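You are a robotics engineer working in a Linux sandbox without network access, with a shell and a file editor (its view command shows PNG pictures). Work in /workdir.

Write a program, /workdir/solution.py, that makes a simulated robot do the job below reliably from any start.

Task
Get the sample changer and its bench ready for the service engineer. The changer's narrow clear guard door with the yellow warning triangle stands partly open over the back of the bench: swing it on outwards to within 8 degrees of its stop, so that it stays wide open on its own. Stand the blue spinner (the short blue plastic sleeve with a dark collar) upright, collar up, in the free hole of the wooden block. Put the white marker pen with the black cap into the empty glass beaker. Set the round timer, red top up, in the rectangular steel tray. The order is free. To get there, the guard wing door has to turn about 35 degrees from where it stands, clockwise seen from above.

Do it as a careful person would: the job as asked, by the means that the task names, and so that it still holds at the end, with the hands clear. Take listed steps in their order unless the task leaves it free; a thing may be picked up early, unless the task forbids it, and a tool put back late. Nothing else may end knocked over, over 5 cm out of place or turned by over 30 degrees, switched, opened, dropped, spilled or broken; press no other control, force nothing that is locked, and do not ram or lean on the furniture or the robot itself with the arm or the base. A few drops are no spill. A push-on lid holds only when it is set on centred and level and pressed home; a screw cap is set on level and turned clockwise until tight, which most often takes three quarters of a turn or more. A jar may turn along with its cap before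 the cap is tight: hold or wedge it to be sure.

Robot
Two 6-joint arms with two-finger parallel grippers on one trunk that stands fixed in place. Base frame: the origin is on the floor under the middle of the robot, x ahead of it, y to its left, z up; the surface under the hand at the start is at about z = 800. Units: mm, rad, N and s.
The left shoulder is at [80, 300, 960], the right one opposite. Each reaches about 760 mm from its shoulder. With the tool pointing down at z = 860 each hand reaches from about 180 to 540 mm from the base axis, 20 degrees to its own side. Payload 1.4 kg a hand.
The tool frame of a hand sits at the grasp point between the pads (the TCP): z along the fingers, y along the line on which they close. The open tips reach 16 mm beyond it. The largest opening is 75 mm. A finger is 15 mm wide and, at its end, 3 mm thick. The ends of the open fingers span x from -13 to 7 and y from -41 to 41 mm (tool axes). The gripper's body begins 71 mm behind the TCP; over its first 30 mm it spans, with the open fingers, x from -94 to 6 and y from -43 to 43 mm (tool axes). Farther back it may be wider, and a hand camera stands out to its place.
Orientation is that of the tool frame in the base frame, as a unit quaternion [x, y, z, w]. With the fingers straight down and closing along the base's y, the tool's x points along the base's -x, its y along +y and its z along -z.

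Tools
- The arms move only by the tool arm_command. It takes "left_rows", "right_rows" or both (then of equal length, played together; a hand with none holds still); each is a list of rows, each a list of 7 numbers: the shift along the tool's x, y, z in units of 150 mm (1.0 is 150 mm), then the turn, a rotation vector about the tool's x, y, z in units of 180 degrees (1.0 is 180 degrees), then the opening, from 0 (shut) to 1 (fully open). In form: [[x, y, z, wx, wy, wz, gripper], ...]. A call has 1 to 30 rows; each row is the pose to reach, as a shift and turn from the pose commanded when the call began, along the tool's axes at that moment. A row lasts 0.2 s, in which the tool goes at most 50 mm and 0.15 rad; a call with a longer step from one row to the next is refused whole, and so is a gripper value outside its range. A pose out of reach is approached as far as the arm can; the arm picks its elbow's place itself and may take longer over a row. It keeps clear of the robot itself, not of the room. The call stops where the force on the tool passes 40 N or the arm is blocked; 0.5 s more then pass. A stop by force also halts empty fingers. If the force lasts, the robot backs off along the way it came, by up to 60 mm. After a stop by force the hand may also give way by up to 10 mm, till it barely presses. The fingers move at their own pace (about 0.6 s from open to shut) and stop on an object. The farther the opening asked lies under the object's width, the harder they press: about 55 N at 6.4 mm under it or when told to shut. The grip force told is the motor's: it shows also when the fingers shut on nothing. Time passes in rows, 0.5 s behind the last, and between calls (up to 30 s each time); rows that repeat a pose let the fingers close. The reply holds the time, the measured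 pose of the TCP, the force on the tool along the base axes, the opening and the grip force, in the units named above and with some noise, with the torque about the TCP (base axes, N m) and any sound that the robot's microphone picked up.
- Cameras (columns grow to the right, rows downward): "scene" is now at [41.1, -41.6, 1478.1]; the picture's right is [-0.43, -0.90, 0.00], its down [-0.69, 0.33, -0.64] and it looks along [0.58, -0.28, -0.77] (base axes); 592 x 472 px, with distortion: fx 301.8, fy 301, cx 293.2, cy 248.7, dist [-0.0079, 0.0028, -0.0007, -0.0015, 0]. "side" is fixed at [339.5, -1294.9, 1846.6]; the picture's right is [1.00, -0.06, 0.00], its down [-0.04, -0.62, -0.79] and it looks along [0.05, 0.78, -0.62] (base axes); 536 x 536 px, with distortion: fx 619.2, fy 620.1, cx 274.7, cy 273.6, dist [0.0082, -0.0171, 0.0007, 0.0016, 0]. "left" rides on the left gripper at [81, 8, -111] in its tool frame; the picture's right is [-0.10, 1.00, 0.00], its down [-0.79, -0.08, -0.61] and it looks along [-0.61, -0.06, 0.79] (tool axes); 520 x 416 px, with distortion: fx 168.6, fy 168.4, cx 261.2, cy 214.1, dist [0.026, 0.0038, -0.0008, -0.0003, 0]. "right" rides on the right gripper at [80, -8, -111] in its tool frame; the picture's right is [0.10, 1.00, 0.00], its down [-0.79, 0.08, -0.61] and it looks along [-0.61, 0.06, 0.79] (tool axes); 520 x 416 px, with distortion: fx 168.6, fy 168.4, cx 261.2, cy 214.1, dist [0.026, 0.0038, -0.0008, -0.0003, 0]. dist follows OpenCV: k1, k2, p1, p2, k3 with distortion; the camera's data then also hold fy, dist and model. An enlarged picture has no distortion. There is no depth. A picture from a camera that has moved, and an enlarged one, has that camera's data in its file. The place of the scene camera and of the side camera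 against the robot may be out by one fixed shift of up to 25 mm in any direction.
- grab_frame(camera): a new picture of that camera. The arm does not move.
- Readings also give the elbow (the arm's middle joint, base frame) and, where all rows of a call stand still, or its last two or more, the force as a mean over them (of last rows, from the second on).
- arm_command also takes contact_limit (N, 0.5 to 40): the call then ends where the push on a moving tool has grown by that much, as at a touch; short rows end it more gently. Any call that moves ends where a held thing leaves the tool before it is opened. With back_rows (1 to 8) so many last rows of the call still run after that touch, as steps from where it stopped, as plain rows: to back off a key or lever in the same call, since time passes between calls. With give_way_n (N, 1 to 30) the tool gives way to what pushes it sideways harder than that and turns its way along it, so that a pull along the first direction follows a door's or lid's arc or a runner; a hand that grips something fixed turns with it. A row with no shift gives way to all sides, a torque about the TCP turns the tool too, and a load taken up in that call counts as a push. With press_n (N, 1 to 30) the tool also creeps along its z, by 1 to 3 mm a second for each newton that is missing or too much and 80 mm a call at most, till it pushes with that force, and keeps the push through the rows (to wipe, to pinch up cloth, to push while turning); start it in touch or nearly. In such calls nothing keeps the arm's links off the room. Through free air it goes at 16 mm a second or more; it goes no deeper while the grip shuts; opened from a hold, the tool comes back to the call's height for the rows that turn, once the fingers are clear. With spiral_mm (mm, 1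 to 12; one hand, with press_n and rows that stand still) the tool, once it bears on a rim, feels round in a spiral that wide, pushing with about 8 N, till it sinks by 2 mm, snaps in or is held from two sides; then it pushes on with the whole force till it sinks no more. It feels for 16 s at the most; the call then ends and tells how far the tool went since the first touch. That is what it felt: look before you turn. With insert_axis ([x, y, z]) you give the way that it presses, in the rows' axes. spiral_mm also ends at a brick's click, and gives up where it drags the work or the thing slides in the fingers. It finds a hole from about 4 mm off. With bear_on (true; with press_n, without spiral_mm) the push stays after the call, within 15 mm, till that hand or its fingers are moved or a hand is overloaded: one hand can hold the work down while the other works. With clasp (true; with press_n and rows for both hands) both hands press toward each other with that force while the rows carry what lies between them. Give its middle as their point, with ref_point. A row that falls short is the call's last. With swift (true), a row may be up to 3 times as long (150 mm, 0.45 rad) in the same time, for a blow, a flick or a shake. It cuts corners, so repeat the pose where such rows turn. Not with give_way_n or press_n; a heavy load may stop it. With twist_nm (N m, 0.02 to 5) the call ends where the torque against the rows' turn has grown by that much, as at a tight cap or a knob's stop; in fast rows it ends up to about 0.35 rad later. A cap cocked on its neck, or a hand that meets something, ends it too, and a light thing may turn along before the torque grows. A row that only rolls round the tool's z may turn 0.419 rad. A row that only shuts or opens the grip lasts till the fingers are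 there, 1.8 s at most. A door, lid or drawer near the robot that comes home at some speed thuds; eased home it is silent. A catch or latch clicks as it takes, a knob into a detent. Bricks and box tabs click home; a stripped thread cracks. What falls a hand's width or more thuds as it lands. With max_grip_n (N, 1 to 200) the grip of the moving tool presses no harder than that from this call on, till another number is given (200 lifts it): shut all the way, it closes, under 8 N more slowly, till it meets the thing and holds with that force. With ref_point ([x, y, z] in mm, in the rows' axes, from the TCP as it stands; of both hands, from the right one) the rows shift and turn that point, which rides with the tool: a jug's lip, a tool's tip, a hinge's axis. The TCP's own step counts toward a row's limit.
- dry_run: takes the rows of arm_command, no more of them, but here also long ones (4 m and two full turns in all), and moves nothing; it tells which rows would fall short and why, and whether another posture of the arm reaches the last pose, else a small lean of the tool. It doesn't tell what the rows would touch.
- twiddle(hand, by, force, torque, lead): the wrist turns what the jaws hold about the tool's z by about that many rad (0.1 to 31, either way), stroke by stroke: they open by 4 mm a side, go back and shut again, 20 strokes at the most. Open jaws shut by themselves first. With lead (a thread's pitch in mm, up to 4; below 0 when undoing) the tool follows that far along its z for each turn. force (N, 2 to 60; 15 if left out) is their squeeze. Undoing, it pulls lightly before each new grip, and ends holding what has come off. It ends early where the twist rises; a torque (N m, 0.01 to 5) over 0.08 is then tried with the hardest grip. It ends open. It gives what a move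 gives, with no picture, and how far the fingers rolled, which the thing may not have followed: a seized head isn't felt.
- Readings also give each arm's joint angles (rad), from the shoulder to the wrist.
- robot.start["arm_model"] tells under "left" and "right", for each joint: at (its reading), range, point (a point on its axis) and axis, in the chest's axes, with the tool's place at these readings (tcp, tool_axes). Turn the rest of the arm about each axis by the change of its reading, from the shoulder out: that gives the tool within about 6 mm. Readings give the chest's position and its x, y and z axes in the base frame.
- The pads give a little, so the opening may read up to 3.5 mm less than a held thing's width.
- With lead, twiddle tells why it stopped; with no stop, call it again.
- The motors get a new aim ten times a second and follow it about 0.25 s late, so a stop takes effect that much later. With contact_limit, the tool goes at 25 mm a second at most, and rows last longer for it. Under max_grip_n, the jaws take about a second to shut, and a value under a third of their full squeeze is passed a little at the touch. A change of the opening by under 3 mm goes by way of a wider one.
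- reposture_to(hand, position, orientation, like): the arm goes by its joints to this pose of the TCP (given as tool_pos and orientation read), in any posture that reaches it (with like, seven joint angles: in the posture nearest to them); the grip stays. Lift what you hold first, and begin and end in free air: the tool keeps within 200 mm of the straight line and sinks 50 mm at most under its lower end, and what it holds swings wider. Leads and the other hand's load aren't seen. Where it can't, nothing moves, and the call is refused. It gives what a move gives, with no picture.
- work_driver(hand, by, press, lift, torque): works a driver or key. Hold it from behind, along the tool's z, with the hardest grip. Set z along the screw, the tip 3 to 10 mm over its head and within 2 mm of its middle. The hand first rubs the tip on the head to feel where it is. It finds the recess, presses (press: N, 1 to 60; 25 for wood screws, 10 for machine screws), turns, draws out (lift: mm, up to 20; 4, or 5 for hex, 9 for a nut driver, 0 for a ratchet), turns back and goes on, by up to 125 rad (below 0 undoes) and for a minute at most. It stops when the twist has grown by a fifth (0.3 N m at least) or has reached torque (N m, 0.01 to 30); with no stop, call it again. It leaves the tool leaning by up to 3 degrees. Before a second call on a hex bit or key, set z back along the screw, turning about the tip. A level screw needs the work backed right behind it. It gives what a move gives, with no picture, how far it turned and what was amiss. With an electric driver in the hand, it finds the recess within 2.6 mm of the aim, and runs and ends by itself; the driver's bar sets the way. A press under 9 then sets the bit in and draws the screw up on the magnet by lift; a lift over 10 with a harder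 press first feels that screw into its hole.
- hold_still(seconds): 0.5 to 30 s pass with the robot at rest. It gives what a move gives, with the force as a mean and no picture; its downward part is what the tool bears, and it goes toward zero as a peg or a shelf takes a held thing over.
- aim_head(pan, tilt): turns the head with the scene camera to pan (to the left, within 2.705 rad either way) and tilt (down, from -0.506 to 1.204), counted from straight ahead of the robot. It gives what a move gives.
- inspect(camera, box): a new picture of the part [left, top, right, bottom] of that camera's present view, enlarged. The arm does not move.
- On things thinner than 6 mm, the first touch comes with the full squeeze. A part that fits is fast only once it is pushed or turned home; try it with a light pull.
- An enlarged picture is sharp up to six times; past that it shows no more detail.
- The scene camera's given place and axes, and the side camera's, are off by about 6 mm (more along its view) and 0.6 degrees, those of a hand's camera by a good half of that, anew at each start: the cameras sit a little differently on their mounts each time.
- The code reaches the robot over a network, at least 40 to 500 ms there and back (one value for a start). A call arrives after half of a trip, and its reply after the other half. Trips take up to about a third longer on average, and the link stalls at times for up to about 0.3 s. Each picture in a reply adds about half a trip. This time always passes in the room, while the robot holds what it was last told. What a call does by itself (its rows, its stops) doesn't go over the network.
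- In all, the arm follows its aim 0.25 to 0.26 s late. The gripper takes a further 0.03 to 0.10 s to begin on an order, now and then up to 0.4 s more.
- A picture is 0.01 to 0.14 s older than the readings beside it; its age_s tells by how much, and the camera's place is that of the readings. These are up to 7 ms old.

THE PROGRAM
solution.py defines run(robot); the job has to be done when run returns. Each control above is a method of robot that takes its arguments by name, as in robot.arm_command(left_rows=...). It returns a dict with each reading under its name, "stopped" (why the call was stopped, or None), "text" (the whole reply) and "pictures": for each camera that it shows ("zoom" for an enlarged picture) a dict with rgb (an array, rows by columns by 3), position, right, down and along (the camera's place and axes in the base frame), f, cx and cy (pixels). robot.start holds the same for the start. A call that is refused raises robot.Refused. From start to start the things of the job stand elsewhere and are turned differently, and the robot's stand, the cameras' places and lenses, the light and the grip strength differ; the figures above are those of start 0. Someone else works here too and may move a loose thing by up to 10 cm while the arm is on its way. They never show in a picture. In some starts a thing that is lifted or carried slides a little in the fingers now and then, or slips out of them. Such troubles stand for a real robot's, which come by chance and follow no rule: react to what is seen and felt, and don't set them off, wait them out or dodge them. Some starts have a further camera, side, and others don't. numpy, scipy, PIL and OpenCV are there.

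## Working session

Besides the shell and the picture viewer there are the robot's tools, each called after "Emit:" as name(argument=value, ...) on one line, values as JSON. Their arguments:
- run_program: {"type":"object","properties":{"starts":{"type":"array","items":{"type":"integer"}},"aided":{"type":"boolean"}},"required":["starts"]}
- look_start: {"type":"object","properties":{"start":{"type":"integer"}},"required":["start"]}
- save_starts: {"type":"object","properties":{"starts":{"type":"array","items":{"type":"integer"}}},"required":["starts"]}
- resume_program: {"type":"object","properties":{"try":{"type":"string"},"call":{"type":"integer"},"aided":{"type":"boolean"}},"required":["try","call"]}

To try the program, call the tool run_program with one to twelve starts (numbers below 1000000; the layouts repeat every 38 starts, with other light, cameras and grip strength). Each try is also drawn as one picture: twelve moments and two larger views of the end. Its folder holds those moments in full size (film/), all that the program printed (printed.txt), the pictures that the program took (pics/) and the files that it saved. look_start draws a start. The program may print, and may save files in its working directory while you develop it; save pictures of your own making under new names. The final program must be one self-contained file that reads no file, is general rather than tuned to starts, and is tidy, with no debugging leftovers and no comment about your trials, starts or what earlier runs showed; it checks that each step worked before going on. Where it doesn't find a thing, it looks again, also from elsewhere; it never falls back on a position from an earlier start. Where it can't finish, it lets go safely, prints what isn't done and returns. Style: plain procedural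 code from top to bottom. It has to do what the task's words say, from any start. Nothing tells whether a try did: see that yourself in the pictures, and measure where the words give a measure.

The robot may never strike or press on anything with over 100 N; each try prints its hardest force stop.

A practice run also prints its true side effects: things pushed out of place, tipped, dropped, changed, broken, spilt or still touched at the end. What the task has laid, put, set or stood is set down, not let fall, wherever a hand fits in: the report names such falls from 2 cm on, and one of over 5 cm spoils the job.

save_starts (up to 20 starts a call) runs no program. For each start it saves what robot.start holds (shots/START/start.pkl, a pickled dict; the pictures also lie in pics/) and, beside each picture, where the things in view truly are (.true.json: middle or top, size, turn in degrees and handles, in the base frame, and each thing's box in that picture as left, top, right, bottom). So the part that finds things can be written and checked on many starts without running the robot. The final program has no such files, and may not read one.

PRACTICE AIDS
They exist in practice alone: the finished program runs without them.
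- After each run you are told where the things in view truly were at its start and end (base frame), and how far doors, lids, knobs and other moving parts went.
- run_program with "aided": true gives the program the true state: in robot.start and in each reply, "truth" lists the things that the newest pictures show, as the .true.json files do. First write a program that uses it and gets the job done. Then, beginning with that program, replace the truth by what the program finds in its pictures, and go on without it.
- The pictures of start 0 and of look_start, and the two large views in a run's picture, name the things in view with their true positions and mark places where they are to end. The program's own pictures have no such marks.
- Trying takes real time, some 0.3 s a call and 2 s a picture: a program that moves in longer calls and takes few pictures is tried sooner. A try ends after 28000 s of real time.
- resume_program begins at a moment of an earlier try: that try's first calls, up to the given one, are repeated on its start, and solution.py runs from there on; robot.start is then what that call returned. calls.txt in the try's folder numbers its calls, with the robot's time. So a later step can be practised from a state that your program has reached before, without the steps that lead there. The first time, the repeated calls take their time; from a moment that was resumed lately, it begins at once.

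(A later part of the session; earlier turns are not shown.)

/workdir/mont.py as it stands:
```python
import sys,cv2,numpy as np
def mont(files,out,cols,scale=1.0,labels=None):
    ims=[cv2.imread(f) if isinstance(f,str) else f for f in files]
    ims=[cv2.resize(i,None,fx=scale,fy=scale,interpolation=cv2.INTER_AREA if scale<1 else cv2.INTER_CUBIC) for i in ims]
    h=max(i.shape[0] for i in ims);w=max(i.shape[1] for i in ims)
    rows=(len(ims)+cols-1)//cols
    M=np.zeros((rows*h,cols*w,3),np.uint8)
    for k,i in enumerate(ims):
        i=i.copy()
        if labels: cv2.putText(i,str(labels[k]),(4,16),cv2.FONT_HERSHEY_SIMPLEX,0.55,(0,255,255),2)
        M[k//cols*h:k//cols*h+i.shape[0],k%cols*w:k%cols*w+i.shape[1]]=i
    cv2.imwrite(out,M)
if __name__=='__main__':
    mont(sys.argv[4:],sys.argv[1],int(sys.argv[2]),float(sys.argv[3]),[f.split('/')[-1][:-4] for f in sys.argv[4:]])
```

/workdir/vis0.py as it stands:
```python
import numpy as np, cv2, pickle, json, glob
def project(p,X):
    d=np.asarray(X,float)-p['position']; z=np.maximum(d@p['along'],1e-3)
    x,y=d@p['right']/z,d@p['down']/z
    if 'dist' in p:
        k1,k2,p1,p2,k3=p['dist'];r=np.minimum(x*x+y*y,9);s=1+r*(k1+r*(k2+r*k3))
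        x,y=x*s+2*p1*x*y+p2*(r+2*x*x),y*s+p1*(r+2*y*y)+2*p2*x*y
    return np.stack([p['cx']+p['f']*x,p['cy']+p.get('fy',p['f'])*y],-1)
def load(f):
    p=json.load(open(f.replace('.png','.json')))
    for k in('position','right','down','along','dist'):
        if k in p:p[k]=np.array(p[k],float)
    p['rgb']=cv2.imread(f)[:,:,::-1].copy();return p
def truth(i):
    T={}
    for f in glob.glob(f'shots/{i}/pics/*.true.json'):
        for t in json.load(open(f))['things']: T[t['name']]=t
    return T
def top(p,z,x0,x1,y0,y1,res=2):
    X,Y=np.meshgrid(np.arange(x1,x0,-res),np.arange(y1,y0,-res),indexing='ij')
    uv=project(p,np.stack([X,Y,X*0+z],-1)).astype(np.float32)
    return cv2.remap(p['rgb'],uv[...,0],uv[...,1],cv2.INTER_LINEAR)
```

```bash
cd /workdir; cat > t4.py <<'E'
from vis0 import *
from scipy.spatial.transform import Rotation as Rot
np.set_printoptions(precision=1,suppress=True,linewidth=200)
from mont import mont
o=[];A={'left':[],'right':[]}
for i in range(38):
    s=pickle.load(open(f'shots/{i}/start.pkl','rb'))
    for h in A:
        p=s['pictures'][h];t=np.array(s[h+'_tool_pos']);R=Rot.from_quat(s[h+'_orientation']).as_matrix()
        r=[]
        for sg in(-1,1):
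            u,v=project(p,t+R@[7,sg*39,16]);a,b=int(u)-14,int(v)-14
            c=cv2.resize(p['rgb'][b:b+29,a:a+29],None,fx=6,fy=6,interpolation=cv2.INTER_CUBIC)
            g=c.mean(2);m=g<(np.percentile(g,3)+np.percentile(g,80))/2
            yy,xx=np.nonzero(m);k=yy<yy.min()+12
            r+=[(xx[k].mean()+.5)/6-.5+a-u,(yy.min())/6-.5+b-v]
            if i<6: cv2.circle(c,(int((u-a+.5)*6),int((v-b+.5)*6)),3,(255,0,0));o.append(c[:,:,::-1])
        A[h].append(r)
        if i==0: print(R.T@(p['position']-t))
for h in A:
    a=np.array(A[h]);print(h,np.median(a,0));print(np.c_[(a[:,0]+a[:,2])/2,a[:,2]-a[:,0],(a[:,1]+a[:,3])/2].T)
mont(o,'v/m.png',8)
E
python3 t4.py
```

```text
[  80.6    8.  -111.7]
[  80.6   -8.1 -111.2]
left [-1.   1.5  0.4  1.5]
[[-1.3 -2.3 -1.   5.5 -6.   3.3 -1.7 -2.3  0.7  3.6 -1.6  1.7  2.5 -3.   0.2 -0.6  1.  -3.   0.3  1.6  2.6  0.2 -2.5 -0.8 -5.3 -2.3 -6.4  1.8 -3.5  3.3  0.1 -0.9  1.  -2.3 -1.5  0.5 -4.8  0.5]
 [ 2.1  3.2 -0.5  4.8 17.4  3.7  0.6  6.3  1.8  3.4 -2.2  1.1  3.   2.8  0.5 -1.5 -2.1  1.1  0.8  0.3  0.9  6.2  5.7  1.   1.1 -0.1 -1.4 -1.3 -9.   3.6  5.2  3.8  3.4  0.   0.4  5.5  3.8 -1.7]
 [-1.6 -1.7  1.4  1.3 -7.5 -1.1  2.7  2.3 -0.2  1.2  0.1  2.   3.7  2.5  3.1  1.4  1.3  1.8  0.9  1.1  2.8  3.6 -2.2  1.2  1.1  3.9 -3.4  2.9 -6.6  5.3 -0.3  4.   1.2  2.6  4.1  1.6 -0.1  1.7]]
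right [-0.6 -3.3 -1.1 -0.1]
[[ -5.4   3.    2.5   3.3  -5.6  -4.2   2.5   6.2   2.2  -2.7  -1.6  -0.7   0.4  -2.6  -3.2   4.8  -1.9  -1.    0.4   1.2  -1.9  -2.5   2.5  -6.7  -4.6  -3.4   0.8  -2.5  -7.    5.8  -5.2   5.4
   -8.6   0.2   2.1  -0.3  -2.7   1.2]
 [  4.7 -14.8 -18.7   1.3 -14.3   3.1  -5.9 -10.1 -17.1   9.2   3.3  -7.8  -1.9   5.6   0.9  -7.4 -21.9  -5.4   2.5 -19.4   0.5   5.2  -9.  -10.    2.1   1.    2.6   3.9  14.   13.7   7.   -3.7
   -8.5   0.8  -5.2   3.6   5.7  -9.3]
 [  3.8  -6.5 -15.3  -0.7  -6.7   0.6  -9.7  -5.3  -6.4  -6.6  -1.8 -14.9  -2.3  -8.   -1.7  -6.9 -14.9   3.6   2.8 -14.9   0.4   1.5 -14.8  -6.8   3.9  -3.9  -1.    2.8  -3.1  -6.   -6.3  -5.1
   -6.3   1.7  -6.5   2.1  -9.8  -9.5]]
```

View /workdir/v/m.png

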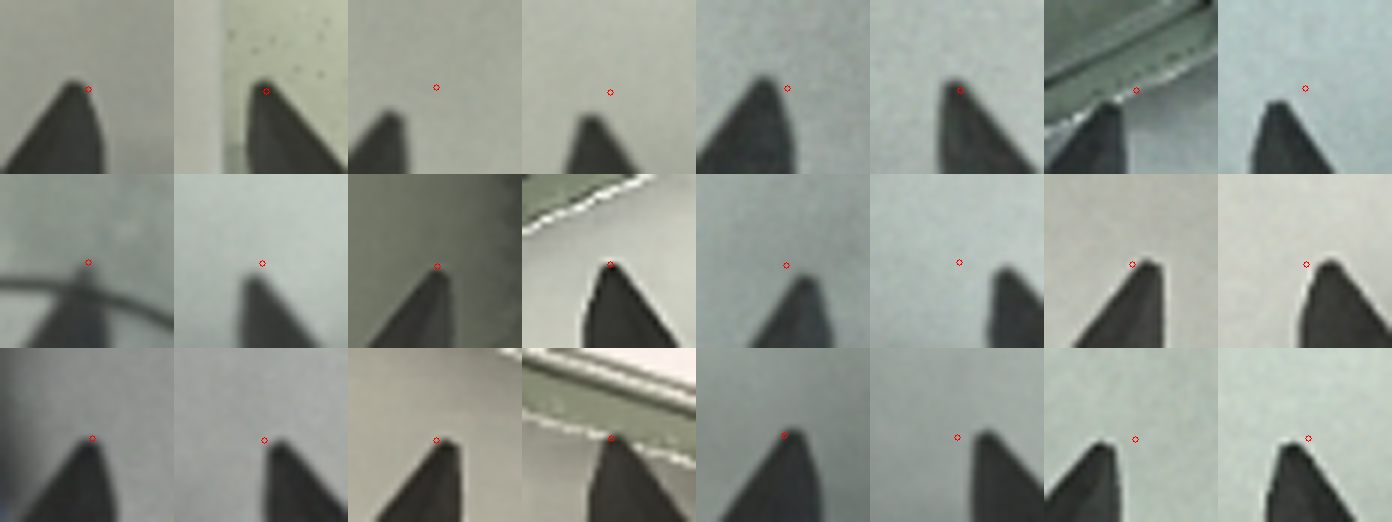

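```bash
cd /workdir; mkdir -p src; cat > src/a_geometry.py <<'E'
"""Bench job: timer into the tray, spinner into the block, pen into the beaker, guard door wide open.

The head camera finds the things; the hand cameras steer every grasp and insertion.
Lengths are in mm and angles in rad, in the base frame unless a name says otherwise.
"""
import cv2
import numpy as np
from scipy.spatial.transform import Rotation

UP = np.array([0.0, 0.0, 1.0])
BENCH = 800.0
SIDE = {"left": 1, "right": -1}


# ---------------------------------------------------------------- geometry

def rot(axes, *angles):
    return Rotation.from_euler(axes, angles if len(angles) > 1 else angles[0]).as_matrix()


def from_rotvec(v):
    return Rotation.from_rotvec(v).as_matrix()


def to_rotvec(R):
    return Rotation.from_matrix(R).as_rotvec()


def norm(v):
    return float(np.linalg.norm(v))


def unit(v):
    return np.asarray(v, float) / max(norm(v), 1e-9)


def heading(angle):
    return np.array([np.cos(angle), np.sin(angle), 0.0])


def azimuth(v):
    return float(np.arctan2(v[1], v[0]))


def wrap(angle):
    return (angle + np.pi) % (2 * np.pi) - np.pi


def turn_between(a, b):
    """The smallest rotation that takes direction a to direction b."""
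    axis = np.cross(a, b)
    return from_rotvec(unit(axis) * np.arctan2(norm(axis), a @ b))


def lathe(*profile, n=36):
    """Points of a round body about z, from (radius, z) pairs."""
    a = np.arange(n) * 2 * np.pi / n
    return np.vstack([np.c_[r * np.cos(a), r * np.sin(a), np.full(n, z)] for r, z in profile])


def lying(toward, rise=0.0):
    """Axes of a rod on the bench whose z runs toward an azimuth."""
    return rot("ZY", toward, np.pi / 2 - rise)


E
cat > src/b_vision.py <<'E'
# ---------------------------------------------------------------- shapes of the things
# A shape is a list of (colour, points of a convex part of that colour). A thing is a dict
# with its origin p and axes R. A rod's origin is its lower end, and its z runs up along it.

TIMER = [("red", lathe((30.5, 48), (30.5, 51), (28, 56)))]
SPINNER = [("blue", lathe((6.6, 0), (7.8, 1.2), (8.5, 3.5), (8.5, 50)))]
PEN = [("dark", lathe((7.3, 0), (8.3, 1), (8.3, 9))),
       ("dark", lathe((9, 86), (9, 132), (7.5, 135)))]
BEAKER = [("line", lathe((35, 94.5), n=72))]
BLOCK = [("wood", np.array([[sx * (115.5 - a), sy * (25.5 - b), z] for sx in (-1, 1) for sy in (-1, 1)
                            for a, b in ((4, 0), (0, 4)) for z in (0, 56.0)]))]
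HOLE_AT = np.array([90.0, 0.0, 56.0])
HOLE = [("dark", lathe((9.5, 0)))]
FINGERS = [("dark", np.array([[7, 37.5, 14], [5, 38, 16], [5, 40, 16], [-3, 37.5, 16], [-40, 37.5, -20],
                              [7, 37.5, -50], [7, 62, -50]]) * [1, s, 1]) for s in (-1, 1)]
SPINNER_LENGTH, PEN_LENGTH, BEAKER_HEIGHT, TRAY_HEIGHT = 74.0, 135.0, 95.0, 25.0
TRAY_HALF = np.array([100.0, 65.0])
CONTRAST = {"red": 0.05, "blue": 0.025, "wood": 0.02, "dark": 0.04, "line": 0.03, "yellow": 0.03}


# ---------------------------------------------------------------- pictures

def project(pic, points):
    d = np.asarray(points, float) - pic["position"]
    depth = np.maximum(d @ pic["along"], 1.0)
    x, y = d @ pic["right"] / depth, d @ pic["down"] / depth
    if "dist" in pic:
        k1, k2, p1, p2, k3 = pic["dist"]
        r = np.minimum(x * x + y * y, 6.0)
        s = 1 + r * (k1 + r * (k2 + r * k3))
        x, y = x * s + 2 * p1 * x * y + p2 * (r + 2 * x * x), y * s + p1 * (r + 2 * y * y) + 2 * p2 * x * y
    return np.stack([pic["cx"] + pic["f"] * x, pic["cy"] + pic.get("fy", pic["f"]) * y], -1)


def in_view(pic, uv, border=2):
    h, w = pic["rgb"].shape[:2]
    return (uv[..., 0] > border) & (uv[..., 0] < w - 1 - border) & (uv[..., 1] > border) & (uv[..., 1] < h - 1 - border)


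def sample(image, uv):
    uv = np.clip(uv, -9, 9999).astype(np.float32)
    flat = uv.reshape(-1, uv.shape[-2], 2)
    return cv2.remap(image, flat, None, cv2.INTER_LINEAR, borderMode=cv2.BORDER_REPLICATE).reshape(uv.shape[:-1])


def colour(pic, name):
    """How strongly each pixel shows a colour, with the picture's commonest grey taken as white."""
    maps = pic.setdefault("maps", {})
    if not maps:
        rgb = pic["rgb"].astype(np.float32) + 2
        some = rgb[::4, ::4].reshape(-1, 3)
        some = some[some[:, 1] >= 0.6 * np.percentile(some[:, 1], 90)]
        tint = np.log(some[:, [0, 2]] / some[:, [1]])
        white, cast = np.median(some, 0), np.zeros(2)
        for radius in (0.26, 0.18, 0.12, 0.07):
            grey = np.linalg.norm(tint - cast, axis=1) < radius
            if grey.any():
                white, cast = np.median(some[grey], 0), np.median(tint[grey], 0)
        r, g, b = cv2.split(cv2.GaussianBlur(rgb / white.astype(np.float32), (0, 0), 0.6))
        light = (r + g + b) / 3
        maps.update(red=r - np.maximum(g, b), blue=b - r, wood=np.minimum(r - b, 2 * (g - b)),
                    yellow=np.minimum(r, g) - b, dark=1 - np.maximum(np.maximum(r, g), b), light=light,
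                    line=1 - light / cv2.morphologyEx(light, cv2.MORPH_CLOSE, np.ones((9, 9), np.uint8)))
    return maps[name]


def colour_at(pic, name, thing, points):
    return float(np.median(sample(colour(pic, name), project(pic, thing["p"] + points @ thing["R"].T))))


def plan_view(pic, name, z, centre, half, step):
    """A colour map redrawn on the level plane at height z, with the places of its cells."""
    x, y = (np.arange(c - h, c + h + step, step) for c, h in zip(centre, np.broadcast_to(half, 2)))
    places = np.stack(np.broadcast_arrays(x[:, None], y[None, :], z), -1)
    uv = project(pic, places)
    image = colour(pic, name)
    pixels_a_cell = step * pic["f"] / norm(np.r_[centre[:2], z] - pic["position"])
    if pixels_a_cell > 1.5:
        image = cv2.GaussianBlur(image, (0, 0), 0.35 * pixels_a_cell)
    return sample(image, uv) * in_view(pic, uv), places


def blobs(pic, name, level, z, centre, half, step=1.0):
    """Patches of a colour on a level plane, as (middle, azimuth, length, width)."""
    view, places = plan_view(pic, name, z, centre, half, step)
    mask = cv2.morphologyEx((view > level).astype(np.uint8), cv2.MORPH_CLOSE, np.ones((3, 3), np.uint8))
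    count, labels, stats, _ = cv2.connectedComponentsWithStats(mask)
    found = []
    for k in range(1, count):
        if stats[k, cv2.CC_STAT_AREA] * step ** 2 > 30:
            points = places[labels == k]
            spread, axes = np.linalg.eigh(np.cov(points[:, :2].T))
            width, length = np.sqrt(12 * np.maximum(spread, 0))
            found.append((points.mean(0), azimuth(axes[:, 1]), length, width))
    return found


def silhouette(pic, points, count):
    """Points spread round the outline of a convex part, with its outward normals in the picture."""
    uv = project(pic, points)
    order = cv2.convexHull(uv.astype(np.float32), returnPoints=False)[:, 0]
    order = np.r_[order, order[0]]
    edges = np.diff(uv[order], axis=0)
    lengths = np.linalg.norm(edges, axis=1) + 1e-9
    run = np.r_[0, np.cumsum(lengths)]
    at = (np.arange(count) + 0.5) / count * run[-1]
    k = np.searchsorted(run, at) - 1
    share = ((at - run[k]) / lengths[k])[:, None]
    return (points[order[k]] * (1 - share) + points[order[k + 1]] * share,
            edges[k][:, ::-1] * [1, -1] / lengths[k, None])


def edge_offsets(pic, name, uv, normals, reach):
    """For each outline point: pixels along its normal to where the colour ends, and whether it does."""
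    steps = np.arange(-reach - 1.5, reach + 1.51, 0.5)
    profile = sample(colour(pic, name), uv[:, None] + steps[:, None] * normals[:, None])
    fall = (profile[:, :-4] - profile[:, 4:]) / 2
    steps = steps[2:-2]
    peak = (fall[:, 1:-1] >= fall[:, :-2]) & (fall[:, 1:-1] >= fall[:, 2:])
    k = np.argmax(fall[:, 1:-1] * peak / (1 + (steps[1:-1] / reach) ** 2), axis=1) + 1
    rows = np.arange(len(uv))
    a, b, c = fall[rows, k - 1], fall[rows, k], fall[rows, k + 1]
    offsets = steps[k] + np.clip(0.25 * (a - c) / np.minimum(a - 2 * b + c, -1e-6), -0.5, 0.5)
    return offsets, peak[rows, k - 1] & (b > CONTRAST[name]) & in_view(pic, uv + offsets[:, None] * normals)


def fit(pics, shape, guess, shift, turn, reach=8.0):
    """Move a shape from a guess until its outlines lie on the colour edges of the pictures.

    shift and turn tell how unsure the guess is along and about each axis. The result's
    "score" is the share of the outline in view that lies on an edge.
    """
    sigma = np.r_[np.broadcast_to(shift, 3), np.broadcast_to(turn, 3)] + 1e-6
    x = np.zeros(6)
    for stage in range(12):
        p, R = guess["p"] + x[:3], from_rotvec(x[3:]) @ guess["R"]
        normal, right, hits, seen = np.diag(sigma ** -2.0), -x / sigma ** 2, 0, 0
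        for pic in pics:
            for name, points in shape:
                points = p + points @ R.T
                points = points[(points - pic["position"]) @ pic["along"] > 15]
                if len(points) < 4:
                    continue
                scale = pic["f"] / np.median((points - pic["position"]) @ pic["along"])
                span = np.ceil(np.clip(reach * scale * 0.7 ** stage, 3, 60))
                points, normals = silhouette(pic, points, 120 if name == "wood" else 60)
                uv = project(pic, points)
                offsets, good = edge_offsets(pic, name, uv, normals, span)
                slope = np.stack([((project(pic, points + 0.1 * e) - uv) * normals).sum(1) for e in np.eye(3)], 1) * 10
                slope = np.c_[slope, np.cross(points - p, slope)]
                width = max(0.6, span / 3 if stage < 9 else 0.0)
                weight = good / (1 + (offsets / width) ** 2) / (2.5 * width) ** 2
                normal += slope.T @ (slope * weight[:, None])
                right += slope.T @ (weight * offsets)
                hits += (good & (np.abs(offsets) < max(1.2, 0.5 * scale))).sum()
                seen += max(in_view(pic, uv).sum(), len(uv) // 2)
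        x = x + np.linalg.solve(normal, right)
    return {"p": guess["p"] + x[:3], "R": from_rotvec(x[3:]) @ guess["R"], "score": hits / max(seen, 1)}


def outline_matches(pic, name, z, centre, half, outlines, contrast, step=1.5):
    """Where flat outlines, each (points, normals), lie along edges on a level plane.

    Gives the best few as (score, place, which outline).
    """
    size = int(max(np.abs(points).max() for points, _ in outlines) / step) + 2
    view, places = plan_view(pic, name, z, centre, np.asarray(half) + size * step, step)
    gx, gy = np.gradient(cv2.GaussianBlur(view, (0, 0), 0.6))
    power = gx * gx + gy * gy + contrast ** 2
    fields = [cv2.GaussianBlur(f / power, (0, 0), 1.0) for f in (gx * gx - gy * gy, 2 * gx * gy)]
    scores = []
    for points, normals in outlines:
        cells = tuple(np.round(points / step).astype(int).T + size)
        total = 0
        for field, weights in zip(fields, (normals[:, 0] ** 2 - normals[:, 1] ** 2, 2 * normals.prod(1))):
            kernel = np.zeros((2 * size + 1, 2 * size + 1), np.float32)
            np.add.at(kernel, cells, weights / len(points))
            total = total + cv2.matchTemplate(field.astype(np.float32), kernel, cv2.TM_CCORR)
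        scores.append(total)
    best, which = np.max(scores, 0), np.argmax(scores, 0)
    found = []
    for _ in range(4):
        i, j = np.unravel_index(best.argmax(), best.shape)
        found.append((float(best[i, j]), places[i + size, j + size], int(which[i, j])))
        cv2.circle(best, (int(j), int(i)), int(15 / step), -1.0, -1)
    return found


# ---------------------------------------------------------------- finding the things
# Each finder searches half a width round a centre and gives the best thing or None.

def looseness(pic):
    """How unsure the place and turn of a thing on the bench are in this picture."""
    if pic["camera"] == "scene":
        return (30, 30, 0), (0, 0, 0.5)
    return (30, 30, 12), (0.04, 0.04, 0.5)


def best_of(things, least):
    things = [t for t in things if t["score"] >= least]
    return max(things, key=lambda t: t["score"]) if things else None


def on_bench(place):
    return np.array([place[0], place[1], BENCH])


def find_timer(pic, centre, half):
    return best_of([fit([pic], TIMER, {"p": on_bench(middle), "R": np.eye(3)}, *looseness(pic))
                    for middle, _, length, width in blobs(pic, "red", 0.3, BENCH + 53, centre, half)
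                    if 40 < length < 80 and width > 25], 0.5)


def find_spinner(pic, centre, half):
    things = []
    for middle, angle, length, width in blobs(pic, "blue", 0.17, BENCH + 11, centre, half):
        if 28 < length < 80 and 9 < width < 32:
            for toward in (angle, angle + np.pi):
                tip = on_bench(middle) + 8 * UP - 23 * heading(toward)
                thing = fit([pic], SPINNER, {"p": tip, "R": lying(toward, 0.09)}, *looseness(pic), reach=5)
                if colour_at(pic, "dark", thing, lathe((4, 57), (4, 61), n=6)) > 0.45:
                    things.append(thing)
    return best_of(things, 0.45)


def find_pen(pic, centre, half):
    things = []
    for middle, angle, length, width in blobs(pic, "dark", 0.5, BENCH + 9, centre, half):
        if 35 < length < 75 and 11 < width < 34:
            for toward in (angle, angle + np.pi):
                guesses = [{"p": on_bench(middle) + 9 * UP - s * heading(toward + a), "R": lying(toward + a)}
                           for s in (102, 106, 110, 114, 118) for a in (-0.12, -0.06, 0, 0.06, 0.12)]
                guess = max(guesses, key=lambda g: colour_at(pic, "dark", g, lathe((6, 4.5), n=8)))
                thing = fit([pic], PEN, guess, *looseness(pic), reach=7)
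                if (colour_at(pic, "dark", thing, lathe((3, 4.5), n=6)) > 0.35
                        and colour_at(pic, "light", thing, lathe((3, 25), (3, 70), n=6)) > 0.7):
                    things.append(thing)
    return best_of(things, 0.4)


def find_block(pic, centre, half):
    things = []
    for middle, angle, length, width in blobs(pic, "wood", 0.13, BENCH + 28, centre, half, 2.0):
        if 170 < length < 330 and 40 < width < 130:
            shift, turn = looseness(pic)
            thing = fit([pic], BLOCK, {"p": on_bench(middle), "R": rot("Z", angle)}, (30, 30, 20), turn, reach=16)
            ends = [dict(thing, R=thing["R"] @ rot("Z", a)) for a in (0, np.pi)]
            things.append(max(ends, key=lambda t: colour_at(pic, "wood", t, HOLE_AT + lathe((16, 0), n=16))
                              - colour_at(pic, "blue", t, HOLE_AT + lathe((5, 24), n=8))))
    return best_of(things, 0.45)


def find_beaker(pic, centre, half):
    ring = lathe((1, 0), n=120)[:, :2]
    radii = (32.5, 34, 35.5) if pic["camera"] == "scene" else (29, 30.5, 32, 34, 36, 38, 40)
    things = []
    for score, place, _ in outline_matches(pic, "line", BENCH + BEAKER_HEIGHT, centre, half,
                                           [(r * ring, ring) for r in radii], 0.015):
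        thing = fit([pic], BEAKER, {"p": on_bench(place), "R": np.eye(3)}, *looseness(pic), reach=5)
        thing["score"] *= colour_at(pic, "line", thing, lathe((34.2, 94.5), n=72)) > 0.1
        things.append(thing)
    return best_of(things, 0.4)


def find_tray(pic, centre, half):
    sides = [(np.c_[np.linspace(-85, 85, 80), np.full(80, s * (TRAY_HALF[1] - 2))], [0, 1]) for s in (-1, 1)]
    sides += [(np.c_[np.full(50, s * (TRAY_HALF[0] - 2)), np.linspace(-50, 50, 50)], [1, 0]) for s in (-1, 1)]
    points = np.vstack([side for side, _ in sides])
    normals = np.vstack([np.tile(n, (len(side), 1)) for side, n in sides])
    turns = [rot("Z", a) for a in np.arange(0, np.pi, np.pi / 60)]
    outlines = [(points @ R[:2, :2].T, normals @ R[:2, :2].T) for R in turns]
    things = [{"p": on_bench(place), "R": turns[k], "score": score} for score, place, k
              in outline_matches(pic, "light", BENCH + TRAY_HEIGHT - 1, centre, half, outlines, 0.03, 2.0)]
    return best_of(things, 0.3)


E
cat > lib.py <<'E'
import glob,pickle,time,json
for f in sorted(glob.glob('/workdir/src/[ab]_*.py')): exec(open(f).read())
np.set_printoptions(precision=1,suppress=True,linewidth=200)
from mont import mont
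def draw(pic,shape,t,im=None,col=(0,255,0)):
    if im is None: im=pic['rgb'][:,:,::-1].copy()
    if t:
        for n,P in shape:
            P=t['p']+P@t['R'].T;P=P[(P-pic['position'])@pic['along']>15]
            if len(P)>3: cv2.polylines(im,[cv2.convexHull((np.clip(project(pic,P),-3000,3000)*16).astype(np.int32))],True,col,1,cv2.LINE_AA,4)
    return im
TRAY=[('x',np.array([[a*100,b*65,25.] for a in(-1,1) for b in(-1,1)]))]
E
cat > t5.py <<'E'
from lib import *
F={'kitchen timer':(find_timer,TIMER,0),'spare spinner':(find_spinner,SPINNER,37),'marker pen':(find_pen,PEN,67.5),'lab beaker':(find_beaker,BEAKER,0),'parts tray':(find_tray,TRAY,0)}
o=[]
for i in (0,7,13,28,32,36):
    D,T=pickle.load(open(f'runs/006_start{i}/d.pkl','rb'))
    for k,p in D.items(): p['camera']='hand' if k[0]=='h' else 'scene'
    b0=find_block(D['scene'],[500,0],[200,450]);b=find_block(D['block'],b0['p'],200)
    tb=np.array(T['spinner block']['centre'])-28*UP
    print(i,'block',b0['p']-tb,round(b0['score'],2),b['p']-tb,round(b['score'],2),np.degrees(azimuth(b['R'][:,0])).round(1))
    for k,p in D.items():
        if p['camera']=='scene': p['position']=p['position']-(b['p']-tb)
    im=None
    for n,(f,sh,mid) in F.items():
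        c=np.array(T[n]['centre']);s=''
        for k,args in (('scene',([380,-100],[230,580])),(n,(c,100)))+((('hbeakerz',(c,50)),) if 'beak' in n and i!=28 else()):
            t0=time.time();t=f(D[k],*args)
            s+=f" | {k[:6]} {None if t is None else (t['p']+t['R'][:,2]*mid-c)[:2]} {t and round(t['score'],2)} {time.time()-t0:.1f}s"
            if i==32 and k!='scene': o.append(draw(D[k],sh,t))
        print('  ',s)
mont(o,'v/m.png',3,.8)
E
python3 t5.py
```

```text
0 block [-7.4 -6.2 10.7] 0.88 [-9.7 -6.6 11.8] 0.83 -90.2
    | scene [1.1 3.5] 1.0 0.1s | kitche [0.1 3.8] 0.63 0.0s
    | scene [0.1 2.8] 0.77 0.1s | spare  [0.9 2. ] 0.78 0.0s
    | scene [3.2 3.4] 0.96 0.1s | marker None None 0.0s
    | scene [2.3 0.4] 0.88 0.1s | lab be [ 2.3 -0.2] 0.92 0.1s | hbeake [-6.3 -6.3] 1.0 0.0s
    | scene [-1.  0.] 0.62 0.7s | parts  [-2. 18.] 0.57 0.4s
7 block [6.3 6.3 8.9] 0.9 [4.2 4.  9.3] 0.86 -90.4
    | scene [0.9 2.1] 1.0 0.0s | kitche [-0.9  1.4] 0.88 0.0s
    | scene [0.3 2. ] 0.78 0.1s | spare  [0.2 0.7] 0.78 0.0s
    | scene None None 0.1s | marker None None 0.0s
    | scene [-2.   1.4] 0.7 0.1s | lab be [0.5 2.3] 0.68 0.0s | hbeake [-6.3  7. ] 0.77 0.0s
    | scene [-1.  4.] 0.76 0.5s | parts  [-2.  2.] 0.68 0.2s
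13 block [-5.2 14.7 11. ] 0.85 [-6.7 13.9 11.4] 0.78 -90.3
    | scene [1.7 0.1] 1.0 0.0s | kitche [ 0.5 -0.3] 0.92 0.0s
    | scene [0.5 0.5] 0.77 0.1s | spare  [ 0.7 -0.2] 0.77 0.0s
    | scene [2.6 0.9] 0.79 0.1s | marker None None 0.0s
    | scene [0.7 3.8] 0.63 0.1s | lab be [-0.2  1. ] 0.65 0.0s | hbeake [-0.3  3.1] 0.93 0.0s
    | scene [0. 2.] 0.66 0.5s | parts  [-18.   8.] 0.76 0.2sTraceback (most recent call last):
  File "/workdir/t5.py", line 8, in <module>
    tb=np.array(T['spinner block']['centre'])-28*UP
                ~^^^^^^^^^^^^^^^^^
KeyError: 'spinner block'
```

View /workdir/v/m.png

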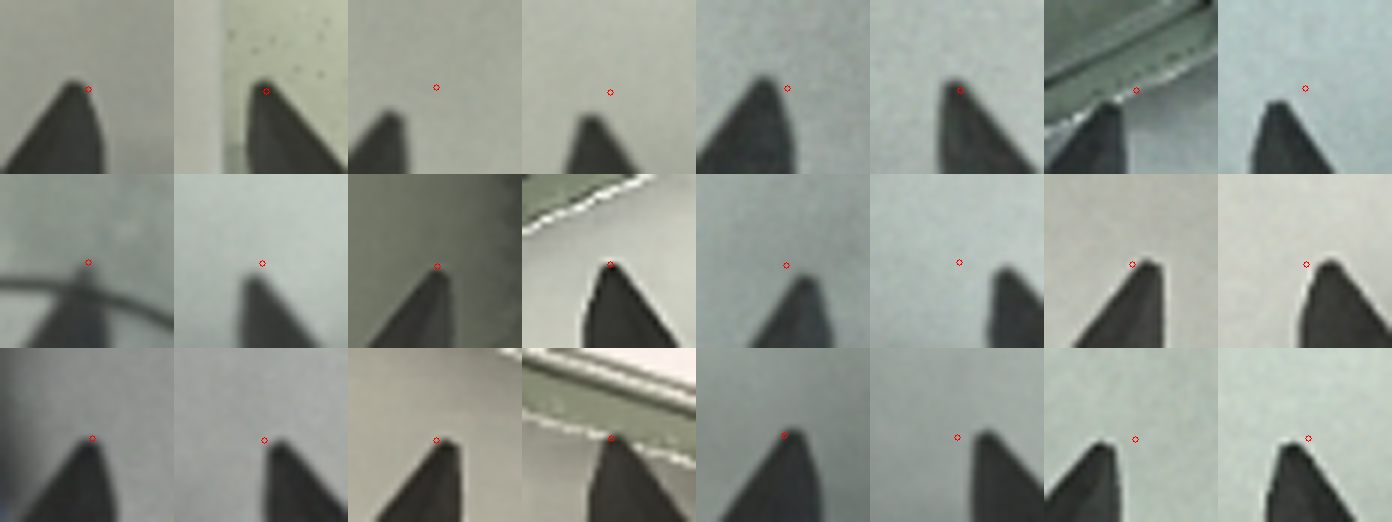

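```bash
cd /workdir; sed -i "s/np.array(T\['spinner block'\]\['centre'\])-28\*UP/np.array(T['free spinner block hole']['top'])+[0,90,-6]/" t5.py; cat > t6.py <<'E'
from lib import *
o=[]
for i in (0,7,13):
    D,T=pickle.load(open(f'runs/006_start{i}/d.pkl','rb'))
    for k,p in D.items(): p['camera']='hand' if k[0]=='h' else 'scene'
    p=D['marker pen'];c=T['marker pen']['centre']
    print([(m.round(),round(l),round(w)) for m,a,l,w in blobs(p,'dark',.5,809,c,100)])
    im=p['rgb'][:,:,::-1].copy();im[colour(p,'dark')>.5]//=np.array([4,4,1],np.uint8);im[colour(p,'dark')>.5,2]+=60;o.append(im[130:350])
    p=D['parts tray'];t=find_tray(p,T['parts tray']['centre'],100);o.append(draw(p,TRAY,t)[80:400])
mont(o[::2]+o[1::2],'v/m.png',3,1)
E
python3 t6.py
```

```text
[(array([172., -36., 809.]), 89, 5), (array([263.,  -5., 809.]), 139, 24)]
[(array([180., 229., 809.]), 142, 15), (array([276., 256., 809.]), 138, 22), (array([304., 171., 809.]), 16, 3)]
[(array([221.,   1., 809.]), 63, 4), (array([316.,  64., 809.]), 140, 25), (array([326., -28., 809.]), 11, 6), (array([346., -27., 809.]), 17, 7)]
```

View /workdir/v/m.png

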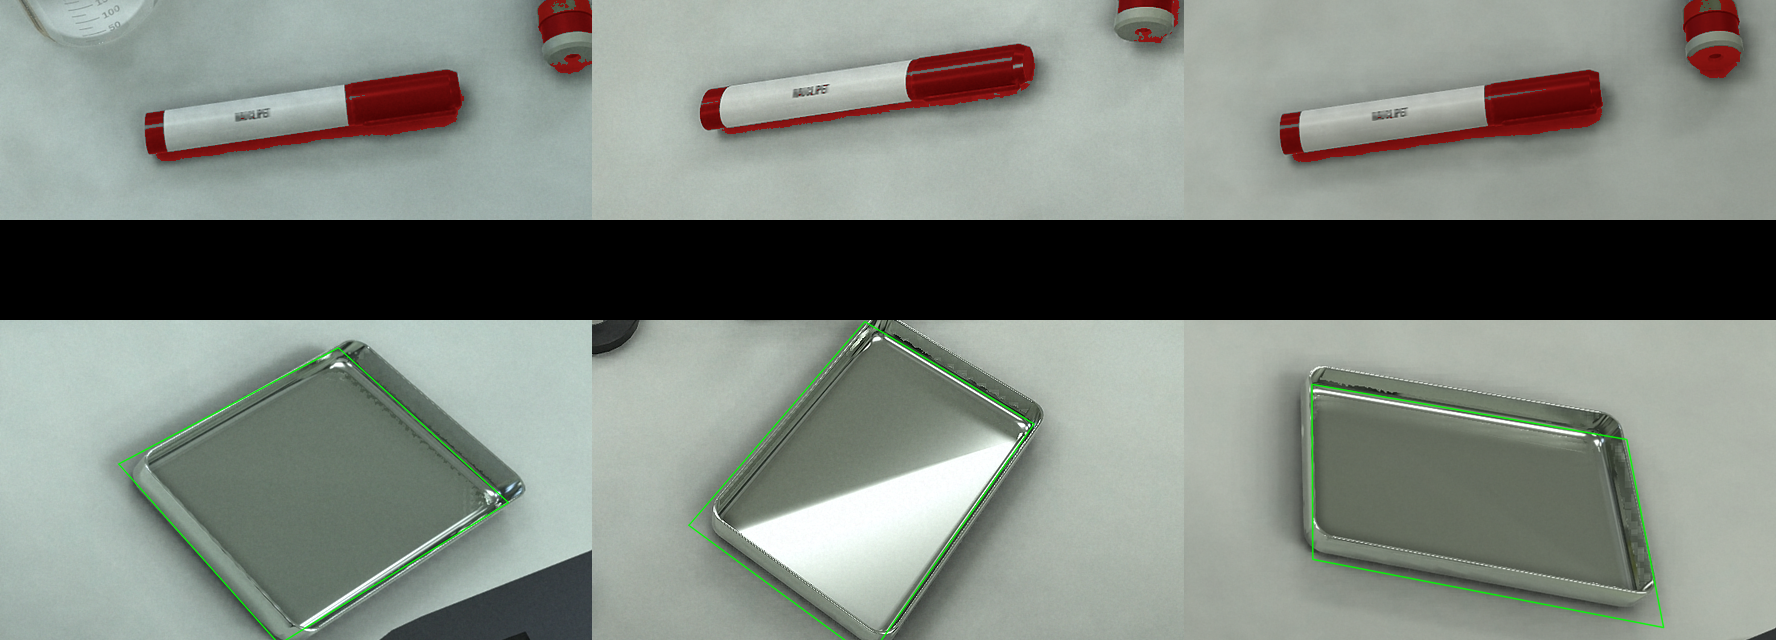

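```bash
cd /workdir; python3 - <<'E'
s=open('src/b_vision.py').read()
s=s.replace('''def blobs(pic, name, level, z, centre, half, step=1.0):
    """Patches of a colour on a level plane, as (middle, azimuth, length, width)."""
    view, places = plan_view(pic, name, z, centre, half, step)
    mask = cv2.morphologyEx((view > level).astype(np.uint8), cv2.MORPH_CLOSE, np.ones((3, 3), np.uint8))
    count, labels, stats, _ = cv2.connectedComponentsWithStats(mask)
    found = []
    for k in range(1, count):
        if stats[k, cv2.CC_STAT_AREA] * step ** 2 > 30:
            points = places[labels == k]
            spread, axes = np.linalg.eigh(np.cov(points[:, :2].T))
            width, length = np.sqrt(12 * np.maximum(spread, 0))
            found.append((points.mean(0), azimuth(axes[:, 1]), length, width))
    return found
''','''def blobs(pic, name, levels, z, centre, half, step=1.0, thinnest=7):
    """Patches of a colour on a level plane, as (middle, azimuth, length, width)."""
    view, places = plan_view(pic, name, z, centre, half, step)
    found = []
    for level in levels:
        mask = cv2.morphologyEx((view > level).astype(np.uint8), cv2.MORPH_CLOSE, np.ones((4, 4), np.uint8))
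        mask = cv2.morphologyEx(mask, cv2.MORPH_OPEN, cv2.getStructuringElement(cv2.MORPH_ELLIPSE, (thinnest,) * 2))
        count, labels, stats, _ = cv2.connectedComponentsWithStats(mask)
        for k in range(1, count):
            if stats[k, cv2.CC_STAT_AREA] > 30:
                points = places[labels == k]
                spread, axes = np.linalg.eigh(np.cov(points[:, :2].T))
                width, length = np.sqrt(12 * np.maximum(spread, 0))
                found.append((points.mean(0), azimuth(axes[:, 1]), length, width))
    return found
''')
s=s.replace('"red", 0.3, B','"red", (0.3,), B').replace('"blue", 0.17, B','"blue", (0.15, 0.22), B').replace('"wood", 0.13, B','"wood", (0.1, 0.14), B')
s=s.replace('blobs(pic, "dark", 0.5, BENCH + 9, centre, half)','blobs(pic, "dark", (0.45, 0.57, 0.68), BENCH + 9, centre, half, 1.0, 11)')
a=s.index('def find_tray')
s=s[:a]+'''def rectangle(half):
    """Points along the straight sides of a rounded rectangle, and their normals."""
    x, y = (np.arange(-h + 14, h - 14, 2.0) for h in half)
    points = [np.c_[x, np.full(len(x), s * half[1])] for s in (-1, 1)]
    points += [np.c_[np.full(len(y), s * half[0]), y] for s in (-1, 1)]
    return np.vstack(points), np.repeat([[0, 1], [1, 0]], [2 * len(x), 2 * len(y)], axis=0)


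def find_tray(pic, centre, half):
    """The rim gives the rough place; rim and floor together tell the one outline from the other."""
    rim, floor, z = rectangle(TRAY_HALF - 2), rectangle(TRAY_HALF - 6), BENCH + TRAY_HEIGHT - 1
    angles = np.arange(0, np.pi, np.pi / 45)
    outlines = [[part @ rot("Z", a)[:2, :2].T for part in rim] for a in angles]
    things = []
    for _, place, k in outline_matches(pic, "light", z, centre, half, outlines, 0.03, 2.0):
        eye = pic["position"] - place
        turns = [rot("Z", angles[k] + a) for a in np.arange(-0.06, 0.07, 0.02)]
        both = []
        for R in turns:
            top, top_normals, low, low_normals = (part @ R[:2, :2].T for part in rim + floor)
            both.append((np.r_[top, low + (eye[:2] - low) * 22 / (eye[2] + 22)], np.r_[top_normals, low_normals]))
        score, place, k = outline_matches(pic, "light", z, place, 36, both, 0.03, 2.0)[0]
        things.append({"p": on_bench(place), "R": turns[k], "score": score})
    return best_of(things, 0.3)


'''
open('src/b_vision.py','w').write(s)
E
python3 t5.py
cat > t7.py <<'E'
from lib import *
from scipy.optimize import minimize
# finger shape: average image of aligned starts
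o=[]
def totool(p,t,R):
    q=dict(p);q['position']=R.T@(p['position']-t)
    for k in('right','down','along'):q[k]=R.T@p[k]
    return q
for h in SIDE:
    A=[]
    for i in range(38):
        s=pickle.load(open(f'shots/{i}/start.pkl','rb'))
        q=totool(s['pictures'][h],np.array(s[h+'_tool_pos']),Rotation.from_quat(s[h+'_orientation']).as_matrix())
        t=fit([q],FINGERS,{'p':np.zeros(3),'R':np.eye(3)},5,0,reach=7);A.append([*t['p'],t['score']*10])
        if i in(0,3): o.append(cv2.resize(draw(q,FINGERS,t)[160:330,110:410],None,fx=2.5,fy=2.5))
    A=np.array(A);print(h,A.mean(0),A.std(0),A[:,3].min())
mont(o,'v/m2.png',2,1)
E
python3 t7.py
```

```text
0 block [-7.5 -6.2 10.8] 0.88 [-9.7 -6.6 11.8] 0.83 -90.2
    | scene [1.1 3.5] 1.0 0.2s | kitche [0.1 3.8] 0.62 0.0s
    | scene [0.2 2.8] 0.77 0.1s | spare  [0.9 2. ] 0.78 0.1s
    | scene [3.2 3.4] 0.96 0.2s | marker [2.6 2.5] 0.78 0.3s
    | scene [2.3 0.3] 0.88 0.1s | lab be [ 2.3 -0.2] 0.92 0.1s | hbeake [-6.3 -6.3] 1.0 0.0s
    | scene [-1.  0.] 0.52 0.6s | parts  [0. 0.] 0.53 0.3s
7 block [6.3 6.3 8.8] 0.9 [4.2 4.  9.3] 0.86 -90.4
    | scene [0.9 2.1] 1.0 0.0s | kitche [-0.9  1.4] 0.85 0.0s
    | scene [0.4 2. ] 0.78 0.1s | spare  [0.2 0.7] 0.78 0.1s
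    | scene [ 231.  -291.4] 0.51 0.4s | marker [1.7 1.4] 0.64 0.1s
    | scene [  51.5 -360.2] 0.7 0.0s | lab be [0.4 2.3] 0.68 0.0s | hbeake [-6.3  7. ] 0.77 0.0s
    | scene [1. 4.] 0.66 0.6s | parts  [0. 2.] 0.65 0.2s
13 block [-5.1 14.7 10.9] 0.85 [-6.7 13.9 11.4] 0.78 -90.3
    | scene [1.7 0.1] 1.0 0.1s | kitche [ 0.5 -0.3] 0.92 0.0s
    | scene [0.5 0.5] 0.77 0.1s | spare  [ 0.7 -0.2] 0.77 0.0s
    | scene [2.6 0.9] 0.79 0.2s | marker [1.9 0.6] 0.74 0.1s
    | scene [0.8 3.9] 0.65 0.1s | lab be [-0.2  1. ] 0.65 0.0s | hbeake [-0.3  3.1] 0.93 0.0s
    | scene [0. 2.] 0.63 0.5s | parts  [-2.  2.] 0.7 0.4s
28 block [4.9 8.4 7.4] 0.86 [2.3 7.  8.4] 0.85 -90.5
    | scene [0.6 1.6] 1.0 0.0s | kitche [-0.7  1. ] 0.9 0.0s
    | scene [0.7 1.8] 0.8 0.1s | spare  [0.5 0.9] 0.78 0.1s
    | scene [2.9 2.7] 0.79 0.3s | marker [2.  1.9] 0.59 0.2s
    | scene [  72.1 -446.8] 0.67 0.1s | lab be [3.9 2.1] 0.62 0.1s
    | scene [-38. 162.] 0.32 0.5s | parts  [-2.  4.] 0.31 0.3s
32 block [18.7 -6.2  9.7] 0.94 [16.9 -7.3  9.8] 0.81 -90.0
    | scene [0.5 1.9] 1.0 0.0s | kitche [-1.1  1.3] 1.0 0.0s
    | scene [-0.8  2.1] 0.77 0.1s | spare  [-0.5  1. ] 0.77 0.0s
    | scene [1.  2.1] 0.99 0.3s | marker [0.2 0.6] 0.57 0.1s
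    | scene [  44.  -194.5] 0.8 0.1s | lab be [-2.4  1.9] 0.63 0.0s | hbeake [ 9.8 15. ] 0.81 0.0s
    | scene [0. 2.] 0.55 0.6s | parts  [-2.  2.] 0.74 0.3s
36 block [ 5.3 -3.5  4.6] 0.88 [ 3.  -4.1  5.6] 0.85 -89.8
    | scene [3.5 0.4] 1.0 0.1s | kitche [ 1.8 -0.4] 0.85 0.0s
    | scene [-0.  1.] 0.77 0.1s | spare  [ 1.1 -0.2] 0.78 0.0s
    | scene [2.8 1.5] 0.8 0.4s | marker [1.8 0.3] 0.77 0.1s
    | scene [-0.3 -1.8] 0.83 0.1s | lab be [-0.6 -2.2] 0.87 0.0s | hbeake [-7.1 -4.6] 0.85 0.0s
    | scene [4. 0.] 0.57 0.5s | parts  [2. 0.] 0.67 0.3s
left [-0.6 -0.5 -4.5  5.1] [2.1 2.1 2.8 0.3] 3.6666666666666665
right [-0.6 -0.7 -3.8  5.1] [2.5 1.9 3.2 0.4] 3.333333333333333
```

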